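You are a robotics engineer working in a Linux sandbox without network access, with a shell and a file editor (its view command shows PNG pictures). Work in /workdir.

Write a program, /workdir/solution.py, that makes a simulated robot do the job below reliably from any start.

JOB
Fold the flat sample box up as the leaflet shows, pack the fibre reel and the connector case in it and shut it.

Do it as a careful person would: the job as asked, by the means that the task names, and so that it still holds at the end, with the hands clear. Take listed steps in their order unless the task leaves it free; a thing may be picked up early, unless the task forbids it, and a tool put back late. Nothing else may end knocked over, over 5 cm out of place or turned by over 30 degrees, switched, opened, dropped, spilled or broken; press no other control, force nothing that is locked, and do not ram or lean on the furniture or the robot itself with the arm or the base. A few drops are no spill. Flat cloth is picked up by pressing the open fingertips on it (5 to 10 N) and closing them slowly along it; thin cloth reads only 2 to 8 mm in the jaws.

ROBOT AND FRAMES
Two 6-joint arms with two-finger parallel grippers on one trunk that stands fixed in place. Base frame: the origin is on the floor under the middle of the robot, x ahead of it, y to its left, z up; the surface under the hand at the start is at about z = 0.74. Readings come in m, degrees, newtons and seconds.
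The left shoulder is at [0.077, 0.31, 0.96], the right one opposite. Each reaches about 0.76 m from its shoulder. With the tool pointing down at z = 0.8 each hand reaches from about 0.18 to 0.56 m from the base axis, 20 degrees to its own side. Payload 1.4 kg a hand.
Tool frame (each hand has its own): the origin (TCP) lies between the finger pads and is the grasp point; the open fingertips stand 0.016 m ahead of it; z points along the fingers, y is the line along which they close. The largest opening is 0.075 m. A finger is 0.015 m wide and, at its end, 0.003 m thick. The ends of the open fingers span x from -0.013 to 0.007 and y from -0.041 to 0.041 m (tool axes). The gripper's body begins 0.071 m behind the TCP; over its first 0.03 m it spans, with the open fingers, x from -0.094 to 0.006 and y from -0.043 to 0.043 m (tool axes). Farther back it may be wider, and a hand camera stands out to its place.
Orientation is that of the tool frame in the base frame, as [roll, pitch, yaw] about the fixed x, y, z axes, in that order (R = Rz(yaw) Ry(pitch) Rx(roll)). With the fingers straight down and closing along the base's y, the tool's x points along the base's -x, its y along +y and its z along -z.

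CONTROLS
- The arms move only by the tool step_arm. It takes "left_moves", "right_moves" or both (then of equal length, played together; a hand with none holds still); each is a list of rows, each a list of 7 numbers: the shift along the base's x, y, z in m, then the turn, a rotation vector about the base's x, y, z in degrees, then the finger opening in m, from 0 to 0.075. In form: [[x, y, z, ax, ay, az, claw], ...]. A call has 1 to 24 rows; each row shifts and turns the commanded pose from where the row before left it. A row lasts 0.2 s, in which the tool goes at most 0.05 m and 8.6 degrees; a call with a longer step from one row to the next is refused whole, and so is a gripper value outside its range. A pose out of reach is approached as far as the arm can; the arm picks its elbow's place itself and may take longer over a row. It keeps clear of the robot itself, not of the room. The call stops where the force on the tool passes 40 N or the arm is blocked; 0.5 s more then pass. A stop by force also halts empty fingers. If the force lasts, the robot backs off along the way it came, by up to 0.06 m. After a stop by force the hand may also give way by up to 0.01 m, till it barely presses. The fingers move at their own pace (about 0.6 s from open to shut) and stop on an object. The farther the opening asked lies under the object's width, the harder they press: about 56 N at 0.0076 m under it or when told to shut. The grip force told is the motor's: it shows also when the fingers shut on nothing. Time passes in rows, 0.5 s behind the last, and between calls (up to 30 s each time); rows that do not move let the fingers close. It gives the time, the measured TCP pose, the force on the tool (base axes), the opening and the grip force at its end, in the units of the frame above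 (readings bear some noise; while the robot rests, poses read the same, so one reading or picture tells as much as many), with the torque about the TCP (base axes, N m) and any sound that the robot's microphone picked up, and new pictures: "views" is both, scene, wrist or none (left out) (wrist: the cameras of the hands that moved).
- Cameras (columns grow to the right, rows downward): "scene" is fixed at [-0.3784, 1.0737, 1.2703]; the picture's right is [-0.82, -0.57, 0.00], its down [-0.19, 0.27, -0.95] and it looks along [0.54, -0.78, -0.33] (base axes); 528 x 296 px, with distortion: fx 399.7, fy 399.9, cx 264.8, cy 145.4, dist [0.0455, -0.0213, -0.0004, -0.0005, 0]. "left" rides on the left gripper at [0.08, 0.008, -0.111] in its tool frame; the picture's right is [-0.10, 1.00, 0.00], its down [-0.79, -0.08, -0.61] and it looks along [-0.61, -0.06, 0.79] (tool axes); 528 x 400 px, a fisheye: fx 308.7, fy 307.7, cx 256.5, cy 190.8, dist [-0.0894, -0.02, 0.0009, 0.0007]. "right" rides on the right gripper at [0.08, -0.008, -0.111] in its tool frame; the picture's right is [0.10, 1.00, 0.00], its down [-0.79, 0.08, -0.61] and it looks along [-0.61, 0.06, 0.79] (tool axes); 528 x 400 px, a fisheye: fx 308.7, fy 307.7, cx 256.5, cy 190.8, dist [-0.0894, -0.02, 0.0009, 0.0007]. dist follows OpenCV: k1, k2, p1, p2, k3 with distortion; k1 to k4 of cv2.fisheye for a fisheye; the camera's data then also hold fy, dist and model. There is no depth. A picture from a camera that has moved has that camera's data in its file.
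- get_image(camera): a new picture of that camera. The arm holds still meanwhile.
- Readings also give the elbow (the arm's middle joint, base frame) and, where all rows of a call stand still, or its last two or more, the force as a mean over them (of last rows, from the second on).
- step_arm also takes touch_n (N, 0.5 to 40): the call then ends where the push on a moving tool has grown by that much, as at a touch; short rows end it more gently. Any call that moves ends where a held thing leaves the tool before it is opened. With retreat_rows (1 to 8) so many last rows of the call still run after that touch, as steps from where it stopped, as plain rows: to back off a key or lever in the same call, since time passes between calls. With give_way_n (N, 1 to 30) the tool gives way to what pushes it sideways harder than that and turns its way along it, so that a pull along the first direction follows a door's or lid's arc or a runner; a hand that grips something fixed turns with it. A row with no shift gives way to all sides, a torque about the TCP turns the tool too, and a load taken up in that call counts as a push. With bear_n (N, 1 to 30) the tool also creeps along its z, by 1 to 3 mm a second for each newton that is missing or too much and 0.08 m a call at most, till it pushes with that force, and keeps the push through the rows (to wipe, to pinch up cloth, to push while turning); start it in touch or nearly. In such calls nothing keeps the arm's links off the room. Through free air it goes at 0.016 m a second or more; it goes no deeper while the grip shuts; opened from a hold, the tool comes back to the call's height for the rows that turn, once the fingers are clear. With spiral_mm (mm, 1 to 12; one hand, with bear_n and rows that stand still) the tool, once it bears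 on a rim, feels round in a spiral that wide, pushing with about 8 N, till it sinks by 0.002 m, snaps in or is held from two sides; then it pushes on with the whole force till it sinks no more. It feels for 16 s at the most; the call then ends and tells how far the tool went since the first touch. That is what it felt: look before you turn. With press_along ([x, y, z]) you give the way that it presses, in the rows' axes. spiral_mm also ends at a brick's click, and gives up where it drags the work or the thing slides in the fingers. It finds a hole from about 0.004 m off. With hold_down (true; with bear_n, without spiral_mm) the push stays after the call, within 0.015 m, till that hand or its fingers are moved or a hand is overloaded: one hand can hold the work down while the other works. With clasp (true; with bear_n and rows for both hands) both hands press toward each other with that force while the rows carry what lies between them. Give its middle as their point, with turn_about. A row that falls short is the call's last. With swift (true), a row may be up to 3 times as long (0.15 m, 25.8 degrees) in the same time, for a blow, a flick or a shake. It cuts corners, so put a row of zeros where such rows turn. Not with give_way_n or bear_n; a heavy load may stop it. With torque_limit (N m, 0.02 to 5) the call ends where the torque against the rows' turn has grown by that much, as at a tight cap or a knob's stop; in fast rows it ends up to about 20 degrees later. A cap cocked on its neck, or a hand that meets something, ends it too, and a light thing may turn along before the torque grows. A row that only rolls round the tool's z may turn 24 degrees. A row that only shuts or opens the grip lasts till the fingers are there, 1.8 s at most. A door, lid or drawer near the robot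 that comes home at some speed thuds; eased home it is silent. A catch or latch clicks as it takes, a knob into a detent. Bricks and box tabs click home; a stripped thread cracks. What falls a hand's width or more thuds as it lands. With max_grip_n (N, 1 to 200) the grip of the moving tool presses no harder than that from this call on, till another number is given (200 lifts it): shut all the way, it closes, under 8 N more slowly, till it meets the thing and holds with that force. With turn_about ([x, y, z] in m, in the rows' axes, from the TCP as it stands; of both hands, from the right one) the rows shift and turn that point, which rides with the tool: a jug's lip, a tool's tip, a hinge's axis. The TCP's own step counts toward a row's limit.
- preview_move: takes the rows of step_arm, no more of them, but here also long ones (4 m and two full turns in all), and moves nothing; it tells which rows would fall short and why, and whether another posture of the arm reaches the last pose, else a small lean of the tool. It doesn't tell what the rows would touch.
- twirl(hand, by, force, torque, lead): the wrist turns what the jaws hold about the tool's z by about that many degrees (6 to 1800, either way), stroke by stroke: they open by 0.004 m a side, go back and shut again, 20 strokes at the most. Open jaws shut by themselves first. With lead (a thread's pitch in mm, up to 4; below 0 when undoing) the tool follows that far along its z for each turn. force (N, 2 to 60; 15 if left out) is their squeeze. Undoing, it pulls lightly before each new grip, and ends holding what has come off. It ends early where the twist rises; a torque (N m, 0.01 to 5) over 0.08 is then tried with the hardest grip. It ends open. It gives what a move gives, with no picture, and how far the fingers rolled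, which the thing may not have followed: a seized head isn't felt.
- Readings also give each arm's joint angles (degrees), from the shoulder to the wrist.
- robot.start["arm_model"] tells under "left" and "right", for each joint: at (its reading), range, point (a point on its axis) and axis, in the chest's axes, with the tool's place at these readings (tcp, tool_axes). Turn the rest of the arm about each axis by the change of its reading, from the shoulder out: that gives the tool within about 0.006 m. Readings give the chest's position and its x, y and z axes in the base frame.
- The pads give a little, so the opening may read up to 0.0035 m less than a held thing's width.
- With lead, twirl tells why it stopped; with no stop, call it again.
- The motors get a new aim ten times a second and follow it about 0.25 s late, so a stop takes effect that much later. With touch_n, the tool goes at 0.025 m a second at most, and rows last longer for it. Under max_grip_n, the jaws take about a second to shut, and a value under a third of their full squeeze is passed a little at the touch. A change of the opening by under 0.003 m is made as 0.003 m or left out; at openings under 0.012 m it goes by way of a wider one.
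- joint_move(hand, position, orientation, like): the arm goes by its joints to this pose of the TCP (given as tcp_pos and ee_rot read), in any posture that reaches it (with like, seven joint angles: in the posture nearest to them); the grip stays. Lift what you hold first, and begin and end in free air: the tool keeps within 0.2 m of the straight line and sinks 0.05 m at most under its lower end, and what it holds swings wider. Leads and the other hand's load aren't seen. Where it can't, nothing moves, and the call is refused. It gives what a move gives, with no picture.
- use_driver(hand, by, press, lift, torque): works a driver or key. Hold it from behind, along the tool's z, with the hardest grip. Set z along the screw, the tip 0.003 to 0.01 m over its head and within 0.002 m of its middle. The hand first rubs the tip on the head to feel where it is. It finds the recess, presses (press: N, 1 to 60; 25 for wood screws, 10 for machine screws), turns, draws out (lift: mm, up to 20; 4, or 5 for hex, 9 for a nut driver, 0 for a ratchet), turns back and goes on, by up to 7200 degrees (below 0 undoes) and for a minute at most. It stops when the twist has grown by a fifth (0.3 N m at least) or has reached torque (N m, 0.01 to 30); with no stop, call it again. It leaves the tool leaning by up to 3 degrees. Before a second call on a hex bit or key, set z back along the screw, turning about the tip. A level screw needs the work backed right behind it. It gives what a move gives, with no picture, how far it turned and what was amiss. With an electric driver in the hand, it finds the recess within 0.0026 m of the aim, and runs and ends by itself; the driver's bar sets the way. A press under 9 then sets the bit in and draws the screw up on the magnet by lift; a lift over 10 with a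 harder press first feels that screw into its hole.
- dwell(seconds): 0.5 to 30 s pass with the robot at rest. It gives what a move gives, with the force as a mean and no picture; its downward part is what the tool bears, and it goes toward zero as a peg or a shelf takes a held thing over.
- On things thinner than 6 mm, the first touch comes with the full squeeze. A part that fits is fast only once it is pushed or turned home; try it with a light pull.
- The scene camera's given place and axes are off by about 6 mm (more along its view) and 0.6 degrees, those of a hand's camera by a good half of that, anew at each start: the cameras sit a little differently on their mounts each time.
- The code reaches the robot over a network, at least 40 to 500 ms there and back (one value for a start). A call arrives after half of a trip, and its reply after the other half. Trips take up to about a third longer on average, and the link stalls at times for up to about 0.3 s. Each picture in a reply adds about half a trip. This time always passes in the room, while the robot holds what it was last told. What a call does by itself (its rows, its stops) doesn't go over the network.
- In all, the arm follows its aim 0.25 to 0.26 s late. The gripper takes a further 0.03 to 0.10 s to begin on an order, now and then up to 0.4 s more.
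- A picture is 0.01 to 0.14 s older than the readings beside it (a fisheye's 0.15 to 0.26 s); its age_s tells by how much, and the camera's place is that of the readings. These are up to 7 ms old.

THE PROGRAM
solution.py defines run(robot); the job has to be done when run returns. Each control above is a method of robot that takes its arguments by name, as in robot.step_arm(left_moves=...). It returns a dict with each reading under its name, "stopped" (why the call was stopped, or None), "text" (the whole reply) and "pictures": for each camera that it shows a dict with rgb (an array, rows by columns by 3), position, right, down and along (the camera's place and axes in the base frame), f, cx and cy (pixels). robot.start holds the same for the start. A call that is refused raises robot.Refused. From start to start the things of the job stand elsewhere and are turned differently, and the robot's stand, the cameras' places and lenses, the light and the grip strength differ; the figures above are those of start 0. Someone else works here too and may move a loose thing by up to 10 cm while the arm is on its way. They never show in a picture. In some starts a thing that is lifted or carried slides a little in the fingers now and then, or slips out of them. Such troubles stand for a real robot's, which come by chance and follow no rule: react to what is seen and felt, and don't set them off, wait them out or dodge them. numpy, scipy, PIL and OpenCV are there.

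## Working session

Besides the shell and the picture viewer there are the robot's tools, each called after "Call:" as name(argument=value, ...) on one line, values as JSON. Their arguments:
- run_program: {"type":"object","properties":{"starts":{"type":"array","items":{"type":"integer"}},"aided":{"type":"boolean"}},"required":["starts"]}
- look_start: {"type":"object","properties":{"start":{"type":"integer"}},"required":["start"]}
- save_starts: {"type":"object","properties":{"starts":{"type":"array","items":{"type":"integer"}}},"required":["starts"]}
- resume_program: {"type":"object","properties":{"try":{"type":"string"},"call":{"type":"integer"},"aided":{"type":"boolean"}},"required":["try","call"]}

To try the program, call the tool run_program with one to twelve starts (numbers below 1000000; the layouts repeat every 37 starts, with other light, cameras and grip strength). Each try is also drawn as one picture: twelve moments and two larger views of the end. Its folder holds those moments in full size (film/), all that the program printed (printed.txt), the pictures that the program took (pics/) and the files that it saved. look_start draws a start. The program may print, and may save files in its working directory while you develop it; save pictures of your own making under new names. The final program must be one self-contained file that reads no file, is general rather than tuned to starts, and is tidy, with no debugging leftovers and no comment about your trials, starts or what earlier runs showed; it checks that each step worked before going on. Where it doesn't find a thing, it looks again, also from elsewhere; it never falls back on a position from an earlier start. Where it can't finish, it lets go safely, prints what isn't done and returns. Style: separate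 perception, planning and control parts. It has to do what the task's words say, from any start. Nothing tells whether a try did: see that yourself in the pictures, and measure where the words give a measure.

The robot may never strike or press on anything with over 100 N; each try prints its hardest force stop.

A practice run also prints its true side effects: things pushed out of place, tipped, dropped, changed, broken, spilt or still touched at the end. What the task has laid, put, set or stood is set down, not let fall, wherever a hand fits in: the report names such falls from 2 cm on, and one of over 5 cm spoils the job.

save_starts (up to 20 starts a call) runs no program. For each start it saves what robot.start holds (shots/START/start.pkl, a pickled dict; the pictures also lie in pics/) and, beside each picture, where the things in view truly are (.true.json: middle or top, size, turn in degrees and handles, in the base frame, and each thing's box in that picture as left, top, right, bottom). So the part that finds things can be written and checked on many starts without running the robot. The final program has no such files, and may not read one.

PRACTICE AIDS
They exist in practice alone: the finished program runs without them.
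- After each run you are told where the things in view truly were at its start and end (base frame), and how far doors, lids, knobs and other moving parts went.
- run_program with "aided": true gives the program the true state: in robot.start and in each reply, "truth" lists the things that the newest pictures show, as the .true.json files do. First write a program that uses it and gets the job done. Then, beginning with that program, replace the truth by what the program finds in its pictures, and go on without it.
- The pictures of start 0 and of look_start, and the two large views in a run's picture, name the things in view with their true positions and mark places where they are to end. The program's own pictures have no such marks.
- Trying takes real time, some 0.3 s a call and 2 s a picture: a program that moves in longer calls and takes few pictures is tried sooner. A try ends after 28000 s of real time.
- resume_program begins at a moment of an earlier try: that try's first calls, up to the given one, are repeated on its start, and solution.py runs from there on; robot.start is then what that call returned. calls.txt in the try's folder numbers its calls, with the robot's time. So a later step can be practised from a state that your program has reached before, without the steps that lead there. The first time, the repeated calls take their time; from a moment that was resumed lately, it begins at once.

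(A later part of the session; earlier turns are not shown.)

```bash
cd /workdir; wc -l src/*.py dev/*.py | tail -50; cat solution.py
```

```text
    99 src/00_head.py
   115 src/10_arm.py
    51 src/15_hull.py
   138 src/20_box.py
   236 src/30_see.py
    43 src/40_cal.py
   207 src/50_ctl.py
   197 src/60_plan.py
   420 src/62_ways.py
   212 src/64_steps.py
   336 src/70_act.py
   162 src/80_job.py
    24 dev/an1.py
    18 dev/an2.py
    55 dev/common.py
    30 dev/dims.py
    65 dev/dj.py
   125 dev/e2.py
     6 dev/ed.py
   126 dev/ex.py
    26 dev/exp_e2e.py
    42 dev/fing.py
    65 dev/fit0.py
    21 dev/fr.py
    74 dev/geo.py
    25 dev/guardfit.py
    53 dev/h.py
    16 dev/jl.py
    56 dev/kin.py
     4 dev/lg.py
    33 dev/lib0.py
    18 dev/offs.py
    18 dev/slot.py
  2216 dev/sol.py
    25 dev/study.py
    23 dev/study2.py
     9 dev/t1.py
    15 dev/t2.py
    14 dev/tp.py
    15 dev/tr.py
    18 dev/v.py
    27 dev/why.py
  5478 total
import sys; sys.path.insert(0,'/workdir/dev')
from exp_e2e import *
def run(robot): steps(robot,make,todo,'shut')
```

```bash
cd /workdir; cat dev/exp_e2e.py; cat dev/dj.py
```

```text
import sys; sys.path.insert(0,'/workdir/dev')
from dj import *
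UPTO='roll'
def make(spy):
    rig=Rig(spy);spy.rig=rig;calib(rig);snap()
    job=TrueJob(rig,Room(.19,.5,on_table(.619,.13,np.radians(-8))),Box(rig.calibration.place()));job.off=rig.calibration.place()@inv(tpose())
    job.planner.items={n:Item(n,job.off@titem(n)) for n in('reel','case')};return job
def park(j):
    j.transfer('case',[(on_table(.45,-.43,a),0) for a in(0,1.57,3.14,-1.57)]);j.transfer('reel',[(on_table(.33,-.43,a),0) for a in np.arange(0,6,.5)]);j.observe()
def W(n,f): return lambda j:(watch(*n),f(j))
todo=[('park',park),('lid',W(['lid','flap'],lambda j:j.lid_ajar(22)))]
for s,l in((-1,'A'),(1,'B')):
    todo+=[('ajar'+l,W([('side',s),'lid'],lambda j,s=s:j.ajar(('side',s),12,(s*.06,0)))),('side'+l,W([('side',s)],lambda j,s=s:j.fold_over(('side',s),(s*.06,0),85,93,158)))]
for e in('front ear','back ear'):
  for s in(1,-1): todo+=[(f'{e[0]}ear{s}',W([(e,s),('side',s)],lambda j,s=s,e=e:j.tuck_ear((e,s),*((80,92,161) if e[0]=='f' else (89,100,171,1)))))]
todo+=[('square',lambda j:[j.square(('side',s),84) for s in(1,-1)]),('ajarF',W(['front','rim','inner'],lambda j:j.ajar('front',15,(0,-.06)))),('roll',W(['front','rim','inner'],lambda j:j.roll_front()))]
for n,f in((('wing',1),(.06,.2)),(('wing',-1),(-.06,.2)),('flap',(0,.24))):
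    todo+=[(f'ajar{SHORT[TN[n]]}',W([n,'lid'],lambda j,n=n,f=f:j.ajar(n,30,f))),(f'fold{SHORT[TN[n]]}',W([n,'lid'],lambda j,n=n,f=f:j.fold_over(n,f,*((97,104,172,8) if n=="flap" else (88,104,172,2)))))]
def run(robot): steps(robot,make,todo,UPTO)
todo+=[('raise',W(['back','lid'],lambda j:j.raise_back()))]
def pack(j):
    B=j.box.pose;T=lambda x,y,a:B@frame((x,y,.003),rz(a))
    j.transfer('case',[(T(x,0,a),0) for x in(-.03,.03) for a in(90,270,0,180)])
    j.observe();x=-.042*np.sign(apply(inv(B),j.planner.items['case'].pose[:3,3])[0])
    j.transfer('reel',[(T(x,0,a),0) for a in range(0,360,30)]);j.observe()
todo+=[('pack',pack),('shut',W(['back','lid',('wing',1),('wing',-1),'flap','rim'],lambda j:j.shut()))]
"""dev job: truth-based observation, logging, checkpoints"""
from h import *
import h as H, sol
TN={'front':'front wall','rim':'wall top','inner':'inner wall','back':'back wall','lid':'lid','flap':'lid flap'}
for s,w in((-1,'left'),(1,'right')):
    TN['side',s]=w+' side';TN['front ear',s]=w+' front ear';TN['back ear',s]=w+' back ear';TN['wing',s]=w+' lid wing'
def tfolds(): return {k:H.SPY.truth['flat sample box '+v]['now'] for k,v in TN.items() if 'flat sample box '+v in H.SPY.truth}
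def tpose():
    T=H.SPY.truth;b=T['flat sample box'];F=H.SPY.fresh;num=0j
    for n,ax in(('front wall',-1),('back wall',1),('left side',1j),('right side',-1j)):
        t=F.get('flat sample box '+n)
        if t:
            d=np.array(t['pivot'])-b['centre'];num+=complex(d[0],d[1])/(ax*1j)+.12*complex(*t['axis'][:2])/ax
    t=F.get('flat sample box lid')
    if t and b['tilt']>1: return on_table(*t['pivot'][:2],np.angle(num))@frame((0,-LID_Y,0))
    return on_table(*b['centre'][:2],np.angle(num))
def titem(n):
    t=H.SPY.truth[{'reel':'fibre reel','case':'connector case'}[n]];return frame((*t['centre'][:2],t['foot_top_z'][0]),rz(t['yaw']))
def fmt(x):
    if isinstance(x,(float,np.floating)): return f'{x:.0f}'
    if isinstance(x,np.ndarray) and abs(x).max()>1.5: return str(x.round(1))
    if isinstance(x,Stroke): return f'{type(x).__name__}:{x.hand[0]}({x.camera},{x.tilt},{x.lean})@{x.crease[:2,3].round(2)}'
    if isinstance(x,Hold): return f'{type(x).__name__}:{x.hand[0]}@{x.spot[:2].round(2)}z{x.rotation[:2,2].round(1)}'
    if isinstance(x,Carry): return f'Carry:{x.hand[0]}->{x.poses[-1][:2,3].round(2)},{np.degrees(heading(x.poses[-1])):.0f}'
    return str(x)
WATCH=[]
SNAP={}
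def note(self,*w):
    if w[0] in SNAP: snap(*SNAP[w[0]]);state(w[0])
    f=tfolds();e='='+'+'.join(f'{f[n]:.0f}' for n in WATCH) if w[0] in('prise','sweep','tuck','roll','close','lift','pinch','drive','under','propped') else ''
    print(*(map(fmt,w[1:]) if e else ['\n'+w[0],*map(fmt,w[1:])]),end=e+' | ',sep=',' if e else ' ',flush=True)
Worker.note=note;Worker.busy=None
def watch(*n): WATCH[:]=n
def state(l=''):
    f=tfolds();B=tpose();print(f'\n[{H.SPY.n}] {l}',*[f"{SHORT[TN[k]]}={v:.0f}" for k,v in f.items() if abs(v)>.6],B[:2,3].round(3),f'{np.degrees(heading(B)):.1f}','tilt',H.SPY.truth['flat sample box']['tilt'],end=' ',flush=True)
class TrueJob(Job):
    pics=True
    def observe(s,name=None,rocked=False):
        if s.pics: snap()
        s.planner.box=Box(s.off@tpose(),tfolds());state('obs')
        for n,i in s.planner.items.items(): i.pose=s.off@titem(n)
def calib(rig):
    P={k:Picture(v) for k,v in rig.robot.start['pictures'].items()};cal=rig.calibration
    tr=lambda h,T:rig.play({h:rig.swing(h,[rig.joints(h,T)],OPEN)})
    for h in HANDS: cal.mounts[h]=find_camera_mount([P[h]],inv(read_pose(rig.reading,h))@P[h].told)
    b,sc=search_blank(list(P.values()));cal.new_place(b);tr('right',rest_pose('right'))
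    for h,s in(('left',1),('right',-1)):
        for (x,y,z),c,l,r in [((.36,.10,.93),150,-10,0),((.36,.06,.85),110,0,0),((.33,-.04,.83),170,10,20),((.40,.0,.85),80,-10,-15),((.30,.1,.82),120,20,-20)]:
            T=frame((x,y*s+.03,z),stance(c*s,l,r*s))
            if joint_room(rig.model(h).joints(T))<4: continue
            tr(h,T);rig.settle(h);p=rig.look(h);f=fit_blank(p,search_blank([p],cal.place())[0])
            if f is None: print(h,'nofit');continue
            cal.add(h,rig.servos[h].q,*f);w=cal.solve()
        tr(h,rest_pose(h))
def steps(robot,make,todo,upto=None):
    spy,job,label=begin(robot)
    try:
        if job is None: job=make(spy);ck(job,'start');label='start'
        names=['start']+[n for n,_ in todo]
        for n,f in todo[names.index(label):]:
            f(job);print();ck(job,n)
            if n==upto: break
    except BaseException: traceback.print_exc(limit=-3,file=sys.stdout)
    finally: finish()
Rig.clicks=0
```

```bash
cd /workdir; cat src/50_ctl.py src/60_plan.py
```

```text
# ---------------------------------------------------------------------------
# Control
# ---------------------------------------------------------------------------

def read_pose(reading, hand):
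    rotation = Rotation.from_euler("xyz", reading[hand + "_ee_rot"], degrees=True).as_matrix()
    return frame(reading[hand + "_tcp_pos"], rotation)


class Goal:
    """A tool pose with the finger opening and the force that the tool is to exert there.

    The force is given in base axes; it acts at the point `at` of the tool frame.
    `box` is how the box will be by then, where the move itself shifts it.
    """

    def __init__(self, pose, width=None, force=(0, 0, 0), at=(0, 0, TIP), box=None):
        self.pose, self.width, self.box = pose, width, box
        self.force, self.at = np.asarray(force, float), at
        self.wrench = np.r_[force, np.cross(pose[:3, :3] @ at, force)].astype(float)

    def plus(self, force):
        return Goal(self.pose, self.width, self.force + force, self.at, self.box)


class Servo:
    """One soft arm. Its command leads the aim by what friction and the wanted force take."""

    def __init__(self, hand, reading):
        self.hand = hand
        self.command = read_pose(reading, hand)
        self.width = reading[hand + "_width"]
        self.wrench = np.zeros(6)
        self.band = np.radians([[0, -0.1, -0.25, 0, 0, 0], [0] * 6]).T
        self.doubt = np.tile(np.diag(np.radians([0.25, 0.12]) ** 2), (6, 1, 1))
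        self.drag = np.zeros(6)
        self.play = np.zeros(6)
        self.aim = self.learnt_at = inverse(hand, self.command)
        self.update(reading)

    def update(self, reading):
        q = np.radians(np.delete(reading[self.hand + "_joint angles"], 2))
        finer = inverse(self.hand, read_pose(reading, self.hand))
        if finer is not None and abs(finer - q).max() < 0.004:
            q = (q + finer) / 2
        commanded = inverse(self.hand, self.command)
        if commanded is not None:
            self.strain = commanded - q
            self.play = GEAR_PLAY * np.tanh(2 * np.degrees(self.strain))
        self.q = q - self.play

    def row(self, q, width, wrench):
        """The row that aims the joints at q."""
        half = friction_band(q) + GEAR_PLAY + self.band[:, 1]
        self.drag = np.clip(self.drag + 10 * (q - self.aim) / half, -1, 1)
        self.aim, self.width, self.wrench = q, width, wrench
        lead = self.band[:, 0] + self.drag * half
        motors = q + lead + strain_for(self.hand, q, wrench)[0]
        target = forward(self.hand, np.clip(motors, *(JOINT_RANGES + (0.01, -0.01)).T))
        shift = target[:3, 3] - self.command[:3, 3]
        swing = np.degrees(rotation_vector(target @ inv(self.command)))
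        self.command = target
        return np.r_[shift, swing, width]

    def learn(self):
        """After a move through free air: what the dragged joints miss is missing in their lead.
        A Kalman filter keeps the middle and the extra width of each joint's friction band."""
        change = min(norm((self.aim - self.learnt_at)[1:4]), 0.5) / np.sin(self.aim[2] - 0.2) ** 2
        self.doubt[:, 0, 0] += (np.array([0.003, 0.008, 0.01, 0.006, 0.003, 0.003]) * change) ** 2 + 0.0005 ** 2
        self.learnt_at = self.aim
        for j in np.flatnonzero(abs(self.drag) > 0.99):
            sides = np.array([1, np.sign(self.drag[j])])
            gain = self.doubt[j] @ sides / (sides @ self.doubt[j] @ sides + np.radians(0.22) ** 2)
            self.band[j] += gain * np.clip(self.aim[j] - self.q[j], -0.025, 0.025)
            self.doubt[j] -= np.outer(gain, sides @ self.doubt[j])


class Rig:
    """Both arms, driven by true tool poses in the base frame."""

    def __init__(self, robot):
        self.robot, self.reading = robot, robot.start
        self.servos = {hand: Servo(hand, robot.start) for hand in HANDS}
        self.calibration = Calibration()
        self.clicks = 0

    def model(self, hand):
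        return self.calibration.models[hand]

    def tool(self, hand):
        """Where the tool is."""
        return self.model(hand).tool(self.servos[hand].q)

    def aim(self, hand):
        """Where the tool was last sent."""
        return self.model(hand).tool(self.servos[hand].aim)

    def width(self, hand):
        return self.reading[hand + "_width"]

    def joints(self, hand, pose):
        q = self.model(hand).joints(pose)
        if joint_room(q) < 0:
            raise Trouble(f"the {hand} hand cannot reach {pose[:3, 3].round(3)}")
        return q

    def play(self, tracks, **options):
        """Play lists of (joint angles, opening, wrench), one list a hand, side by side."""
        count = max(len(track) for track in tracks.values())
        rows = {hand: [] for hand in tracks}
        for i in range(count):
            steps = {hand: self.servos[hand].row(*track[min(i, len(track) - 1)])
                     for hand, track in tracks.items()}
            parts = int(max(max(norm(s[:3]) / 0.048, norm(s[3:6]) / 8.3) for s in steps.values())) + 1
            for hand, step in steps.items():
                rows[hand] += [[float(v) for v in (*step[:6] / parts, step[6])]] * parts
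        count = len(next(iter(rows.values())))
        calls = -(-count // 24)
        for first in range(0, count, -(-count // calls)):
            last = first + -(-count // calls)
            self.reading = self.robot.step_arm(
                **{hand + "_moves": moves[first:last] for hand, moves in rows.items()}, **options)
            self.clicks += str(self.reading.get("heard")).count("click")
            if self.reading["stopped"]:
                break
        upset = self.reading["stopped"] or "out of reach" in self.reading["text"]
        for hand, servo in self.servos.items():
            if upset and hand in tracks:
                servo.command = read_pose(self.reading, hand)
            servo.update(self.reading)
            if upset and hand in tracks:
                servo.aim, servo.drag, servo.wrench = servo.q, np.zeros(6), np.zeros(6)
        return not upset

    def line(self, hand, goals, step=0.008, degrees=3):
        """Track through goals on straight lines from the present aim; it eases out and rests."""
        servo = self.servos[hand]
        poses, widths, wrenches, marks = [self.aim(hand)], [servo.width], [servo.wrench], [0.0]
        for goal in goals:
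            goal = goal if isinstance(goal, Goal) else Goal(goal)
            marks.append(marks[-1] + max(norm(goal.pose[:3, 3] - poses[-1][:3, 3]) / step,
                                         np.degrees(norm(rotation_vector(goal.pose @ inv(poses[-1])))) / degrees,
                                         norm(goal.wrench[:3] - wrenches[-1][:3]) / 4, 0.3))
            poses.append(goal.pose)
            widths.append(widths[-1] if goal.width is None else goal.width)
            wrenches.append(goal.wrench)
        speeds = np.r_[0.5, np.ones(max(0, int(marks[-1] - 0.5))), 0.6, 0.25]
        track = []
        for at in np.interp(np.cumsum(speeds) * marks[-1] / speeds.sum(), marks, range(len(marks))):
            i = min(int(at), len(marks) - 2)
            t = at - i
            track.append((self.joints(hand, blend(poses[i], poses[i + 1], t)),
                          widths[i] + t * (widths[i + 1] - widths[i]),
                          wrenches[i] + t * (wrenches[i + 1] - wrenches[i])))
        return track + track[-1:]

    def swing(self, hand, way, width):
        """Track through joint angles, for long ways through free air."""
        way = np.array([self.servos[hand].aim, *way])
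        marks = np.cumsum([0, *(np.degrees(abs(np.diff(way, axis=0)) / (4, 3.5, 5, 6, 6, 7.5)).max(1) + 0.01)])
        speeds = np.r_[0.35, 0.7, np.ones(max(0, int(marks[-1] - 1.5))), 0.7, 0.4, 0.15, 0]
        at = marks[-1] * np.cumsum(speeds) / speeds.sum()
        joints = np.array([np.interp(at, marks, angles) for angles in way.T]).T
        return [(q, width, np.zeros(6)) for q in joints]

    def move(self, hand, *goals, step=0.008, degrees=3, **options):
        return self.play({hand: self.line(hand, goals, step, degrees)}, **options)

    def grip(self, hand, width, rows=4, **options):
        servo = self.servos[hand]
        return self.play({hand: [(servo.aim, width, servo.wrench)] * rows}, **options)

    def grasp(self, hand, force):
        """Shut the fingers with a force; returns the opening at which they stop."""
        self.grip(hand, 0.0, rows=7, max_grip_n=force)
        return self.width(hand)

    def settle(self, hand, tolerance=0.002, tries=2):
        """In free air, nudge the joints that lie farthest off until the fingertips are where they were sent."""
        servo = self.servos[hand]
        servo.learn()
        for _ in range(tries):
            error = servo.aim - servo.q
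            motion = jacobian(hand, servo.q)
            misses = (motion[:3] + np.cross(motion[3:].T, TIP * self.tool(hand)[:3, 2]).T) * error
            if norm(misses.sum(1)) < tolerance:
                break
            choices = np.array(list(product((0, 1), repeat=6)))
            scatter = (norm(motion[:3], axis=0) * np.radians(0.15)) ** 2
            left = norm((1 - choices) @ misses.T, axis=1) ** 2 + choices @ scatter
            chosen = choices[left.argmin()] > 0
            if not chosen.any():
                break
            same = chosen & (servo.drag * np.sign(error) > 0.99)
            servo.band[same, 0] += 0.4 * error[same]
            servo.drag = np.where(chosen, np.sign(error), 0.6 * servo.drag)
            self.grip(hand, servo.width, rows=2)
            servo.learn()

    def look(self, hand):
        """A new picture from a hand's camera, placed by the calibration."""
        picture = Picture(self.robot.get_image(camera=hand)["pictures"][hand])
        if hand in self.calibration.mounts:
            picture.pose = self.tool(hand) @ self.calibration.mounts[hand]
        return picture


# ---------------------------------------------------------------------------
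# Planning
# ---------------------------------------------------------------------------

HOVER = 0.06        # height from which the hands come down on their work
AMPLE = 0.015       # leeway beyond which more is of no use


def stance(camera_side, lean=0, roll=0):
    """Tool orientation, fingers down. camera_side is the heading of the tool's x in degrees;
    lean tips the hand toward its camera, roll toward its +y finger."""
    return rz(camera_side) @ rx(180) @ ry(-lean) @ rx(roll)


def tilted(direction, angle, camera_side):
    """Tool orientation with the hand tipped by an angle toward a heading."""
    return turn(rz(direction)[:, 1], np.radians(angle)) @ stance(camera_side)


def placed(point, rotation, at=(0, 0, TIP)):
    """Tool pose that puts its point `at` on a point."""
    return frame(np.asarray(point) - rotation @ at, rotation)


def lowest_corner(rotation):
    """The point of the shut fingertips that meets a level surface."""
    corners = np.array(list(product((-0.005, 0.007), (-0.003, 0.003), [TIP])))
    weights = np.exp(-(corners - corners[0]) @ rotation[2] / 0.0004)
    return weights @ corners / weights.sum()


def other(hand):
    return HANDS[hand == "left"]


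def rest_pose(hand):
    return frame((0.31, 0.38 if hand == "left" else -0.38, 0.93), stance(180))


class Room:
    """The table's near edge and left end, and the leaflet, whose frame has x pointing away from its foot."""

    def __init__(self, edge, end, leaflet):
        self.edge, self.end, self.leaflet = edge, end, leaflet

    def leaflet_gap(self, balls):
        x, y, z = apply(inv(self.leaflet), balls[:, :3]).T
        sides = np.array([0.47 * z - 0.88 * x, abs(y) - 0.215, z - 0.27])
        return (norm(np.maximum(sides, 0), axis=0) + np.minimum(sides.max(0), 0) - balls[:, 3]).min()


class Item:
    """A thing to be packed: a block or a disc at a pose on the table."""

    SIZES = {"reel": np.array([0.054, 0.054, 0.026]), "case": np.array([0.081, 0.047, 0.024])}

    def __init__(self, name, pose):
        self.name, self.pose, self.size = name, pose, self.SIZES[name]

    def gap(self, balls):
        local = carried(inv(self.pose), balls)
        return gap_to_block(local, self.size * (-0.5, -0.5, 0), self.size * (0.5, 0.5, 1))

    def gap_to_outline(self, points):
        """Distance in plan to the convex outline of some points."""
        borders = ConvexHull(points[:, :2]).equations
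        reach = 0.027 if self.name == "reel" else abs(borders[:, :2] @ self.pose[:2, :2]) @ self.size[:2] / 2
        return (borders[:, :2] @ self.pose[:2, 3] + borders[:, 2] - reach).max()


class Reach:
    """What one hand would do at some goals: its leeway and the room that its arm would take."""

    def __init__(self, hand, leeway, balls=None, sent=None, share=1.0, stretch=0.0):
        self.hand, self.leeway, self.balls, self.sent = hand, leeway, balls, sent
        self.share, self.stretch = share, stretch

    def leeway_to(self, reach):
        return min(gap_between(self.balls, reach.balls) - 0.008, gap_between(self.sent, reach.sent) - 0.02)


class Planner:
    """Chooses stances and ways that keep clear of the robot, the room and the box."""

    def __init__(self, rig, room, box):
        self.rig, self.room, self.box = rig, room, box
        self.items = {}

    def leeway(self, balls, sent, box, touched):
        gaps = [min(gap_to_block(sent, *block) for block in BODY_BLOCKS) - 0.02,
                self.room.leaflet_gap(balls) - 0.012,
                (balls[BULK, 2] - balls[BULK, 3]).min() - TABLE_Z - 0.004,
                box.gap(balls[BULK]), 2 * box.gap(balls[FINGERS], touched)]
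        gaps += [item.gap(balls) for name, item in self.items.items() if name not in touched]
        return min(gaps)

    def reach(self, hand, goals, box=None, touched=()):
        """Judge goals for one hand; `touched` names what its fingers are meant to meet."""
        model, leeway, share = self.rig.model(hand), 1.0, 1.0
        joints = []
        for goal in goals:
            joints.append(model.joints(goal.pose))
            leeway = min(leeway, 0.0015 * (joint_room(joints[-1]) - 2))
            if leeway < 0:
                return Reach(hand, leeway - 0.05)
        for goal in goals[:1] + goals[1:][-1:]:
            leeway = min(leeway, 0.003 * (joint_room(model.joints(frame(HOVER * UP) @ goal.pose)) - 1))
        balls, guarded = [], []
        for goal, q in zip(goals, joints):
            strain, given = strain_for(hand, q, goal.wrench)
            balls.append(model.hull(q, goal.width))
            sent = hull(hand, q + strain, goal.width)
            guarded += [sent[GUARDED], balls[-1][GUARDED]]
            leeway = min(leeway, 0.003 * joint_room(q + strain),
                         self.leeway(balls[-1], sent, goal.box or box or self.box, touched))
            share = min(share, given)
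        stretch = max(0, 60 - np.degrees(min(q[2] for q in joints)))
        return Reach(hand, leeway, np.concatenate(balls), np.concatenate(guarded), share, stretch)

    def parked(self, hand):
        """The room that a hand takes where it is."""
        servo = self.rig.servos[hand]
        balls = self.rig.model(hand).hull(servo.q, servo.width)
        sent = hull(hand, servo.q + servo.strain, servo.width)
        return Reach(hand, 1.0, balls, np.r_[balls[GUARDED], sent[GUARDED]])

    @staticmethod
    def worth(reach, cost, beside=None):
        leeway = reach.leeway
        if beside is not None and leeway > -0.02:
            leeway = min(leeway, reach.leeway_to(beside))
        return min(leeway, AMPLE) + 3 * min(leeway, 0) - cost

    def ranked(self, hand, options, box=None, touched=(), beside=None):
        """Options (anything with key goals and a cost) as (worth, option, reach), best first."""
        judged = [(option, self.reach(hand, option.keys(), box, touched)) for option in options]
        ranking = [(self.worth(reach, option.cost + 0.03 * (1 - reach.share) + option.FINE * reach.stretch, beside),
                    option, reach) for option, reach in judged]
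        return sorted(ranking, key=lambda entry: -entry[0])

    def best_pair(self, firsts, seconds, cost=lambda a, b: 0):
        """The best two options, one from each ranking, that can be carried out side by side."""
        best = (-np.inf, None, None)
        for worth_a, a, reach_a in firsts:
            for worth_b, b, reach_b in seconds:
                bound = min(worth_a, worth_b) + 0.3 * max(worth_a, worth_b) - cost(a, b)
                if bound > best[0] and reach_a.balls is not None and reach_b.balls is not None:
                    apart = reach_a.leeway_to(reach_b)
                    worth = bound + min(apart - AMPLE, 0) + 3 * min(apart, 0)
                    if worth > best[0]:
                        best = (worth, a, b)
        return best

    def route(self, hand, end, width):
        """Joint angles by way of which a hand gets to the angles `end`, and the leeway that they lack."""
        model, start = self.rig.model(hand), self.rig.servos[hand].aim
        beside = self.parked(other(hand))

        def raised(q, height):
            pose = model.tool(q)
            inward = np.r_[sided(hand, frame(JOINT_POINTS[0]))[:2, 3] - pose[:2, 3], 0]
            higher = [model.joints(frame(height * UP + share * inward) @ pose) for share in (0, 0.07, 0.15)]
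            return next((angles for angles in higher if joint_room(angles) > 1), q)

        def free(q):
            balls = model.hull(q, width)
            here = Reach(hand, 1.0, balls, balls[GUARDED])
            return min(self.leeway(balls, balls, self.box, ()), self.box.gap(balls), here.leeway_to(beside),
                       (balls[FINGERS, 2] - balls[FINGERS, 3]).min() - TABLE_Z)

        def lack(way):
            joints = spread_out([start, *way, end], np.radians(4))
            tips = np.array([model.tool(q)[:3, 3] for q in joints])
            wanted = np.minimum(ends + 0.25 * cdist(tips, tips[[0, -1]]) - 0.003, 0.02).min(1)
            return max(need - free(q) for need, q in zip(wanted, joints))

        ends = np.array([free(start), free(end)])
        rest = model.joints(rest_pose(hand))
        ways = [[]] + [[raised(start, height), raised(end, height)] for height in (0.05, 0.11, 0.17)]
        for height in (0.04, 0.12):
            first, last = raised(start, height), raised(end, height)
            ways += [[first, np.r_[first[:5], last[5]], last], [first, np.r_[last[:5], first[5]], last],
                     [first, np.r_[rest[:5], first[5]], np.r_[rest[:5], last[5]], last]]
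        best = ([], np.inf)
        for way in ways:
            best = min(best, (way + [end], lack(way)), key=lambda entry: entry[1])
            if best[1] <= 0:
                break
        return best[0], max(best[1], -ends[1])


def spread_out(points, step):
    """Points along a polyline, at most a step apart in every coordinate."""
    legs = [np.linspace(a, b, int(abs(b - a).max() / step) + 2)[1:] for a, b in zip(points, points[1:])]
    return np.concatenate([points[:1], *legs])
```

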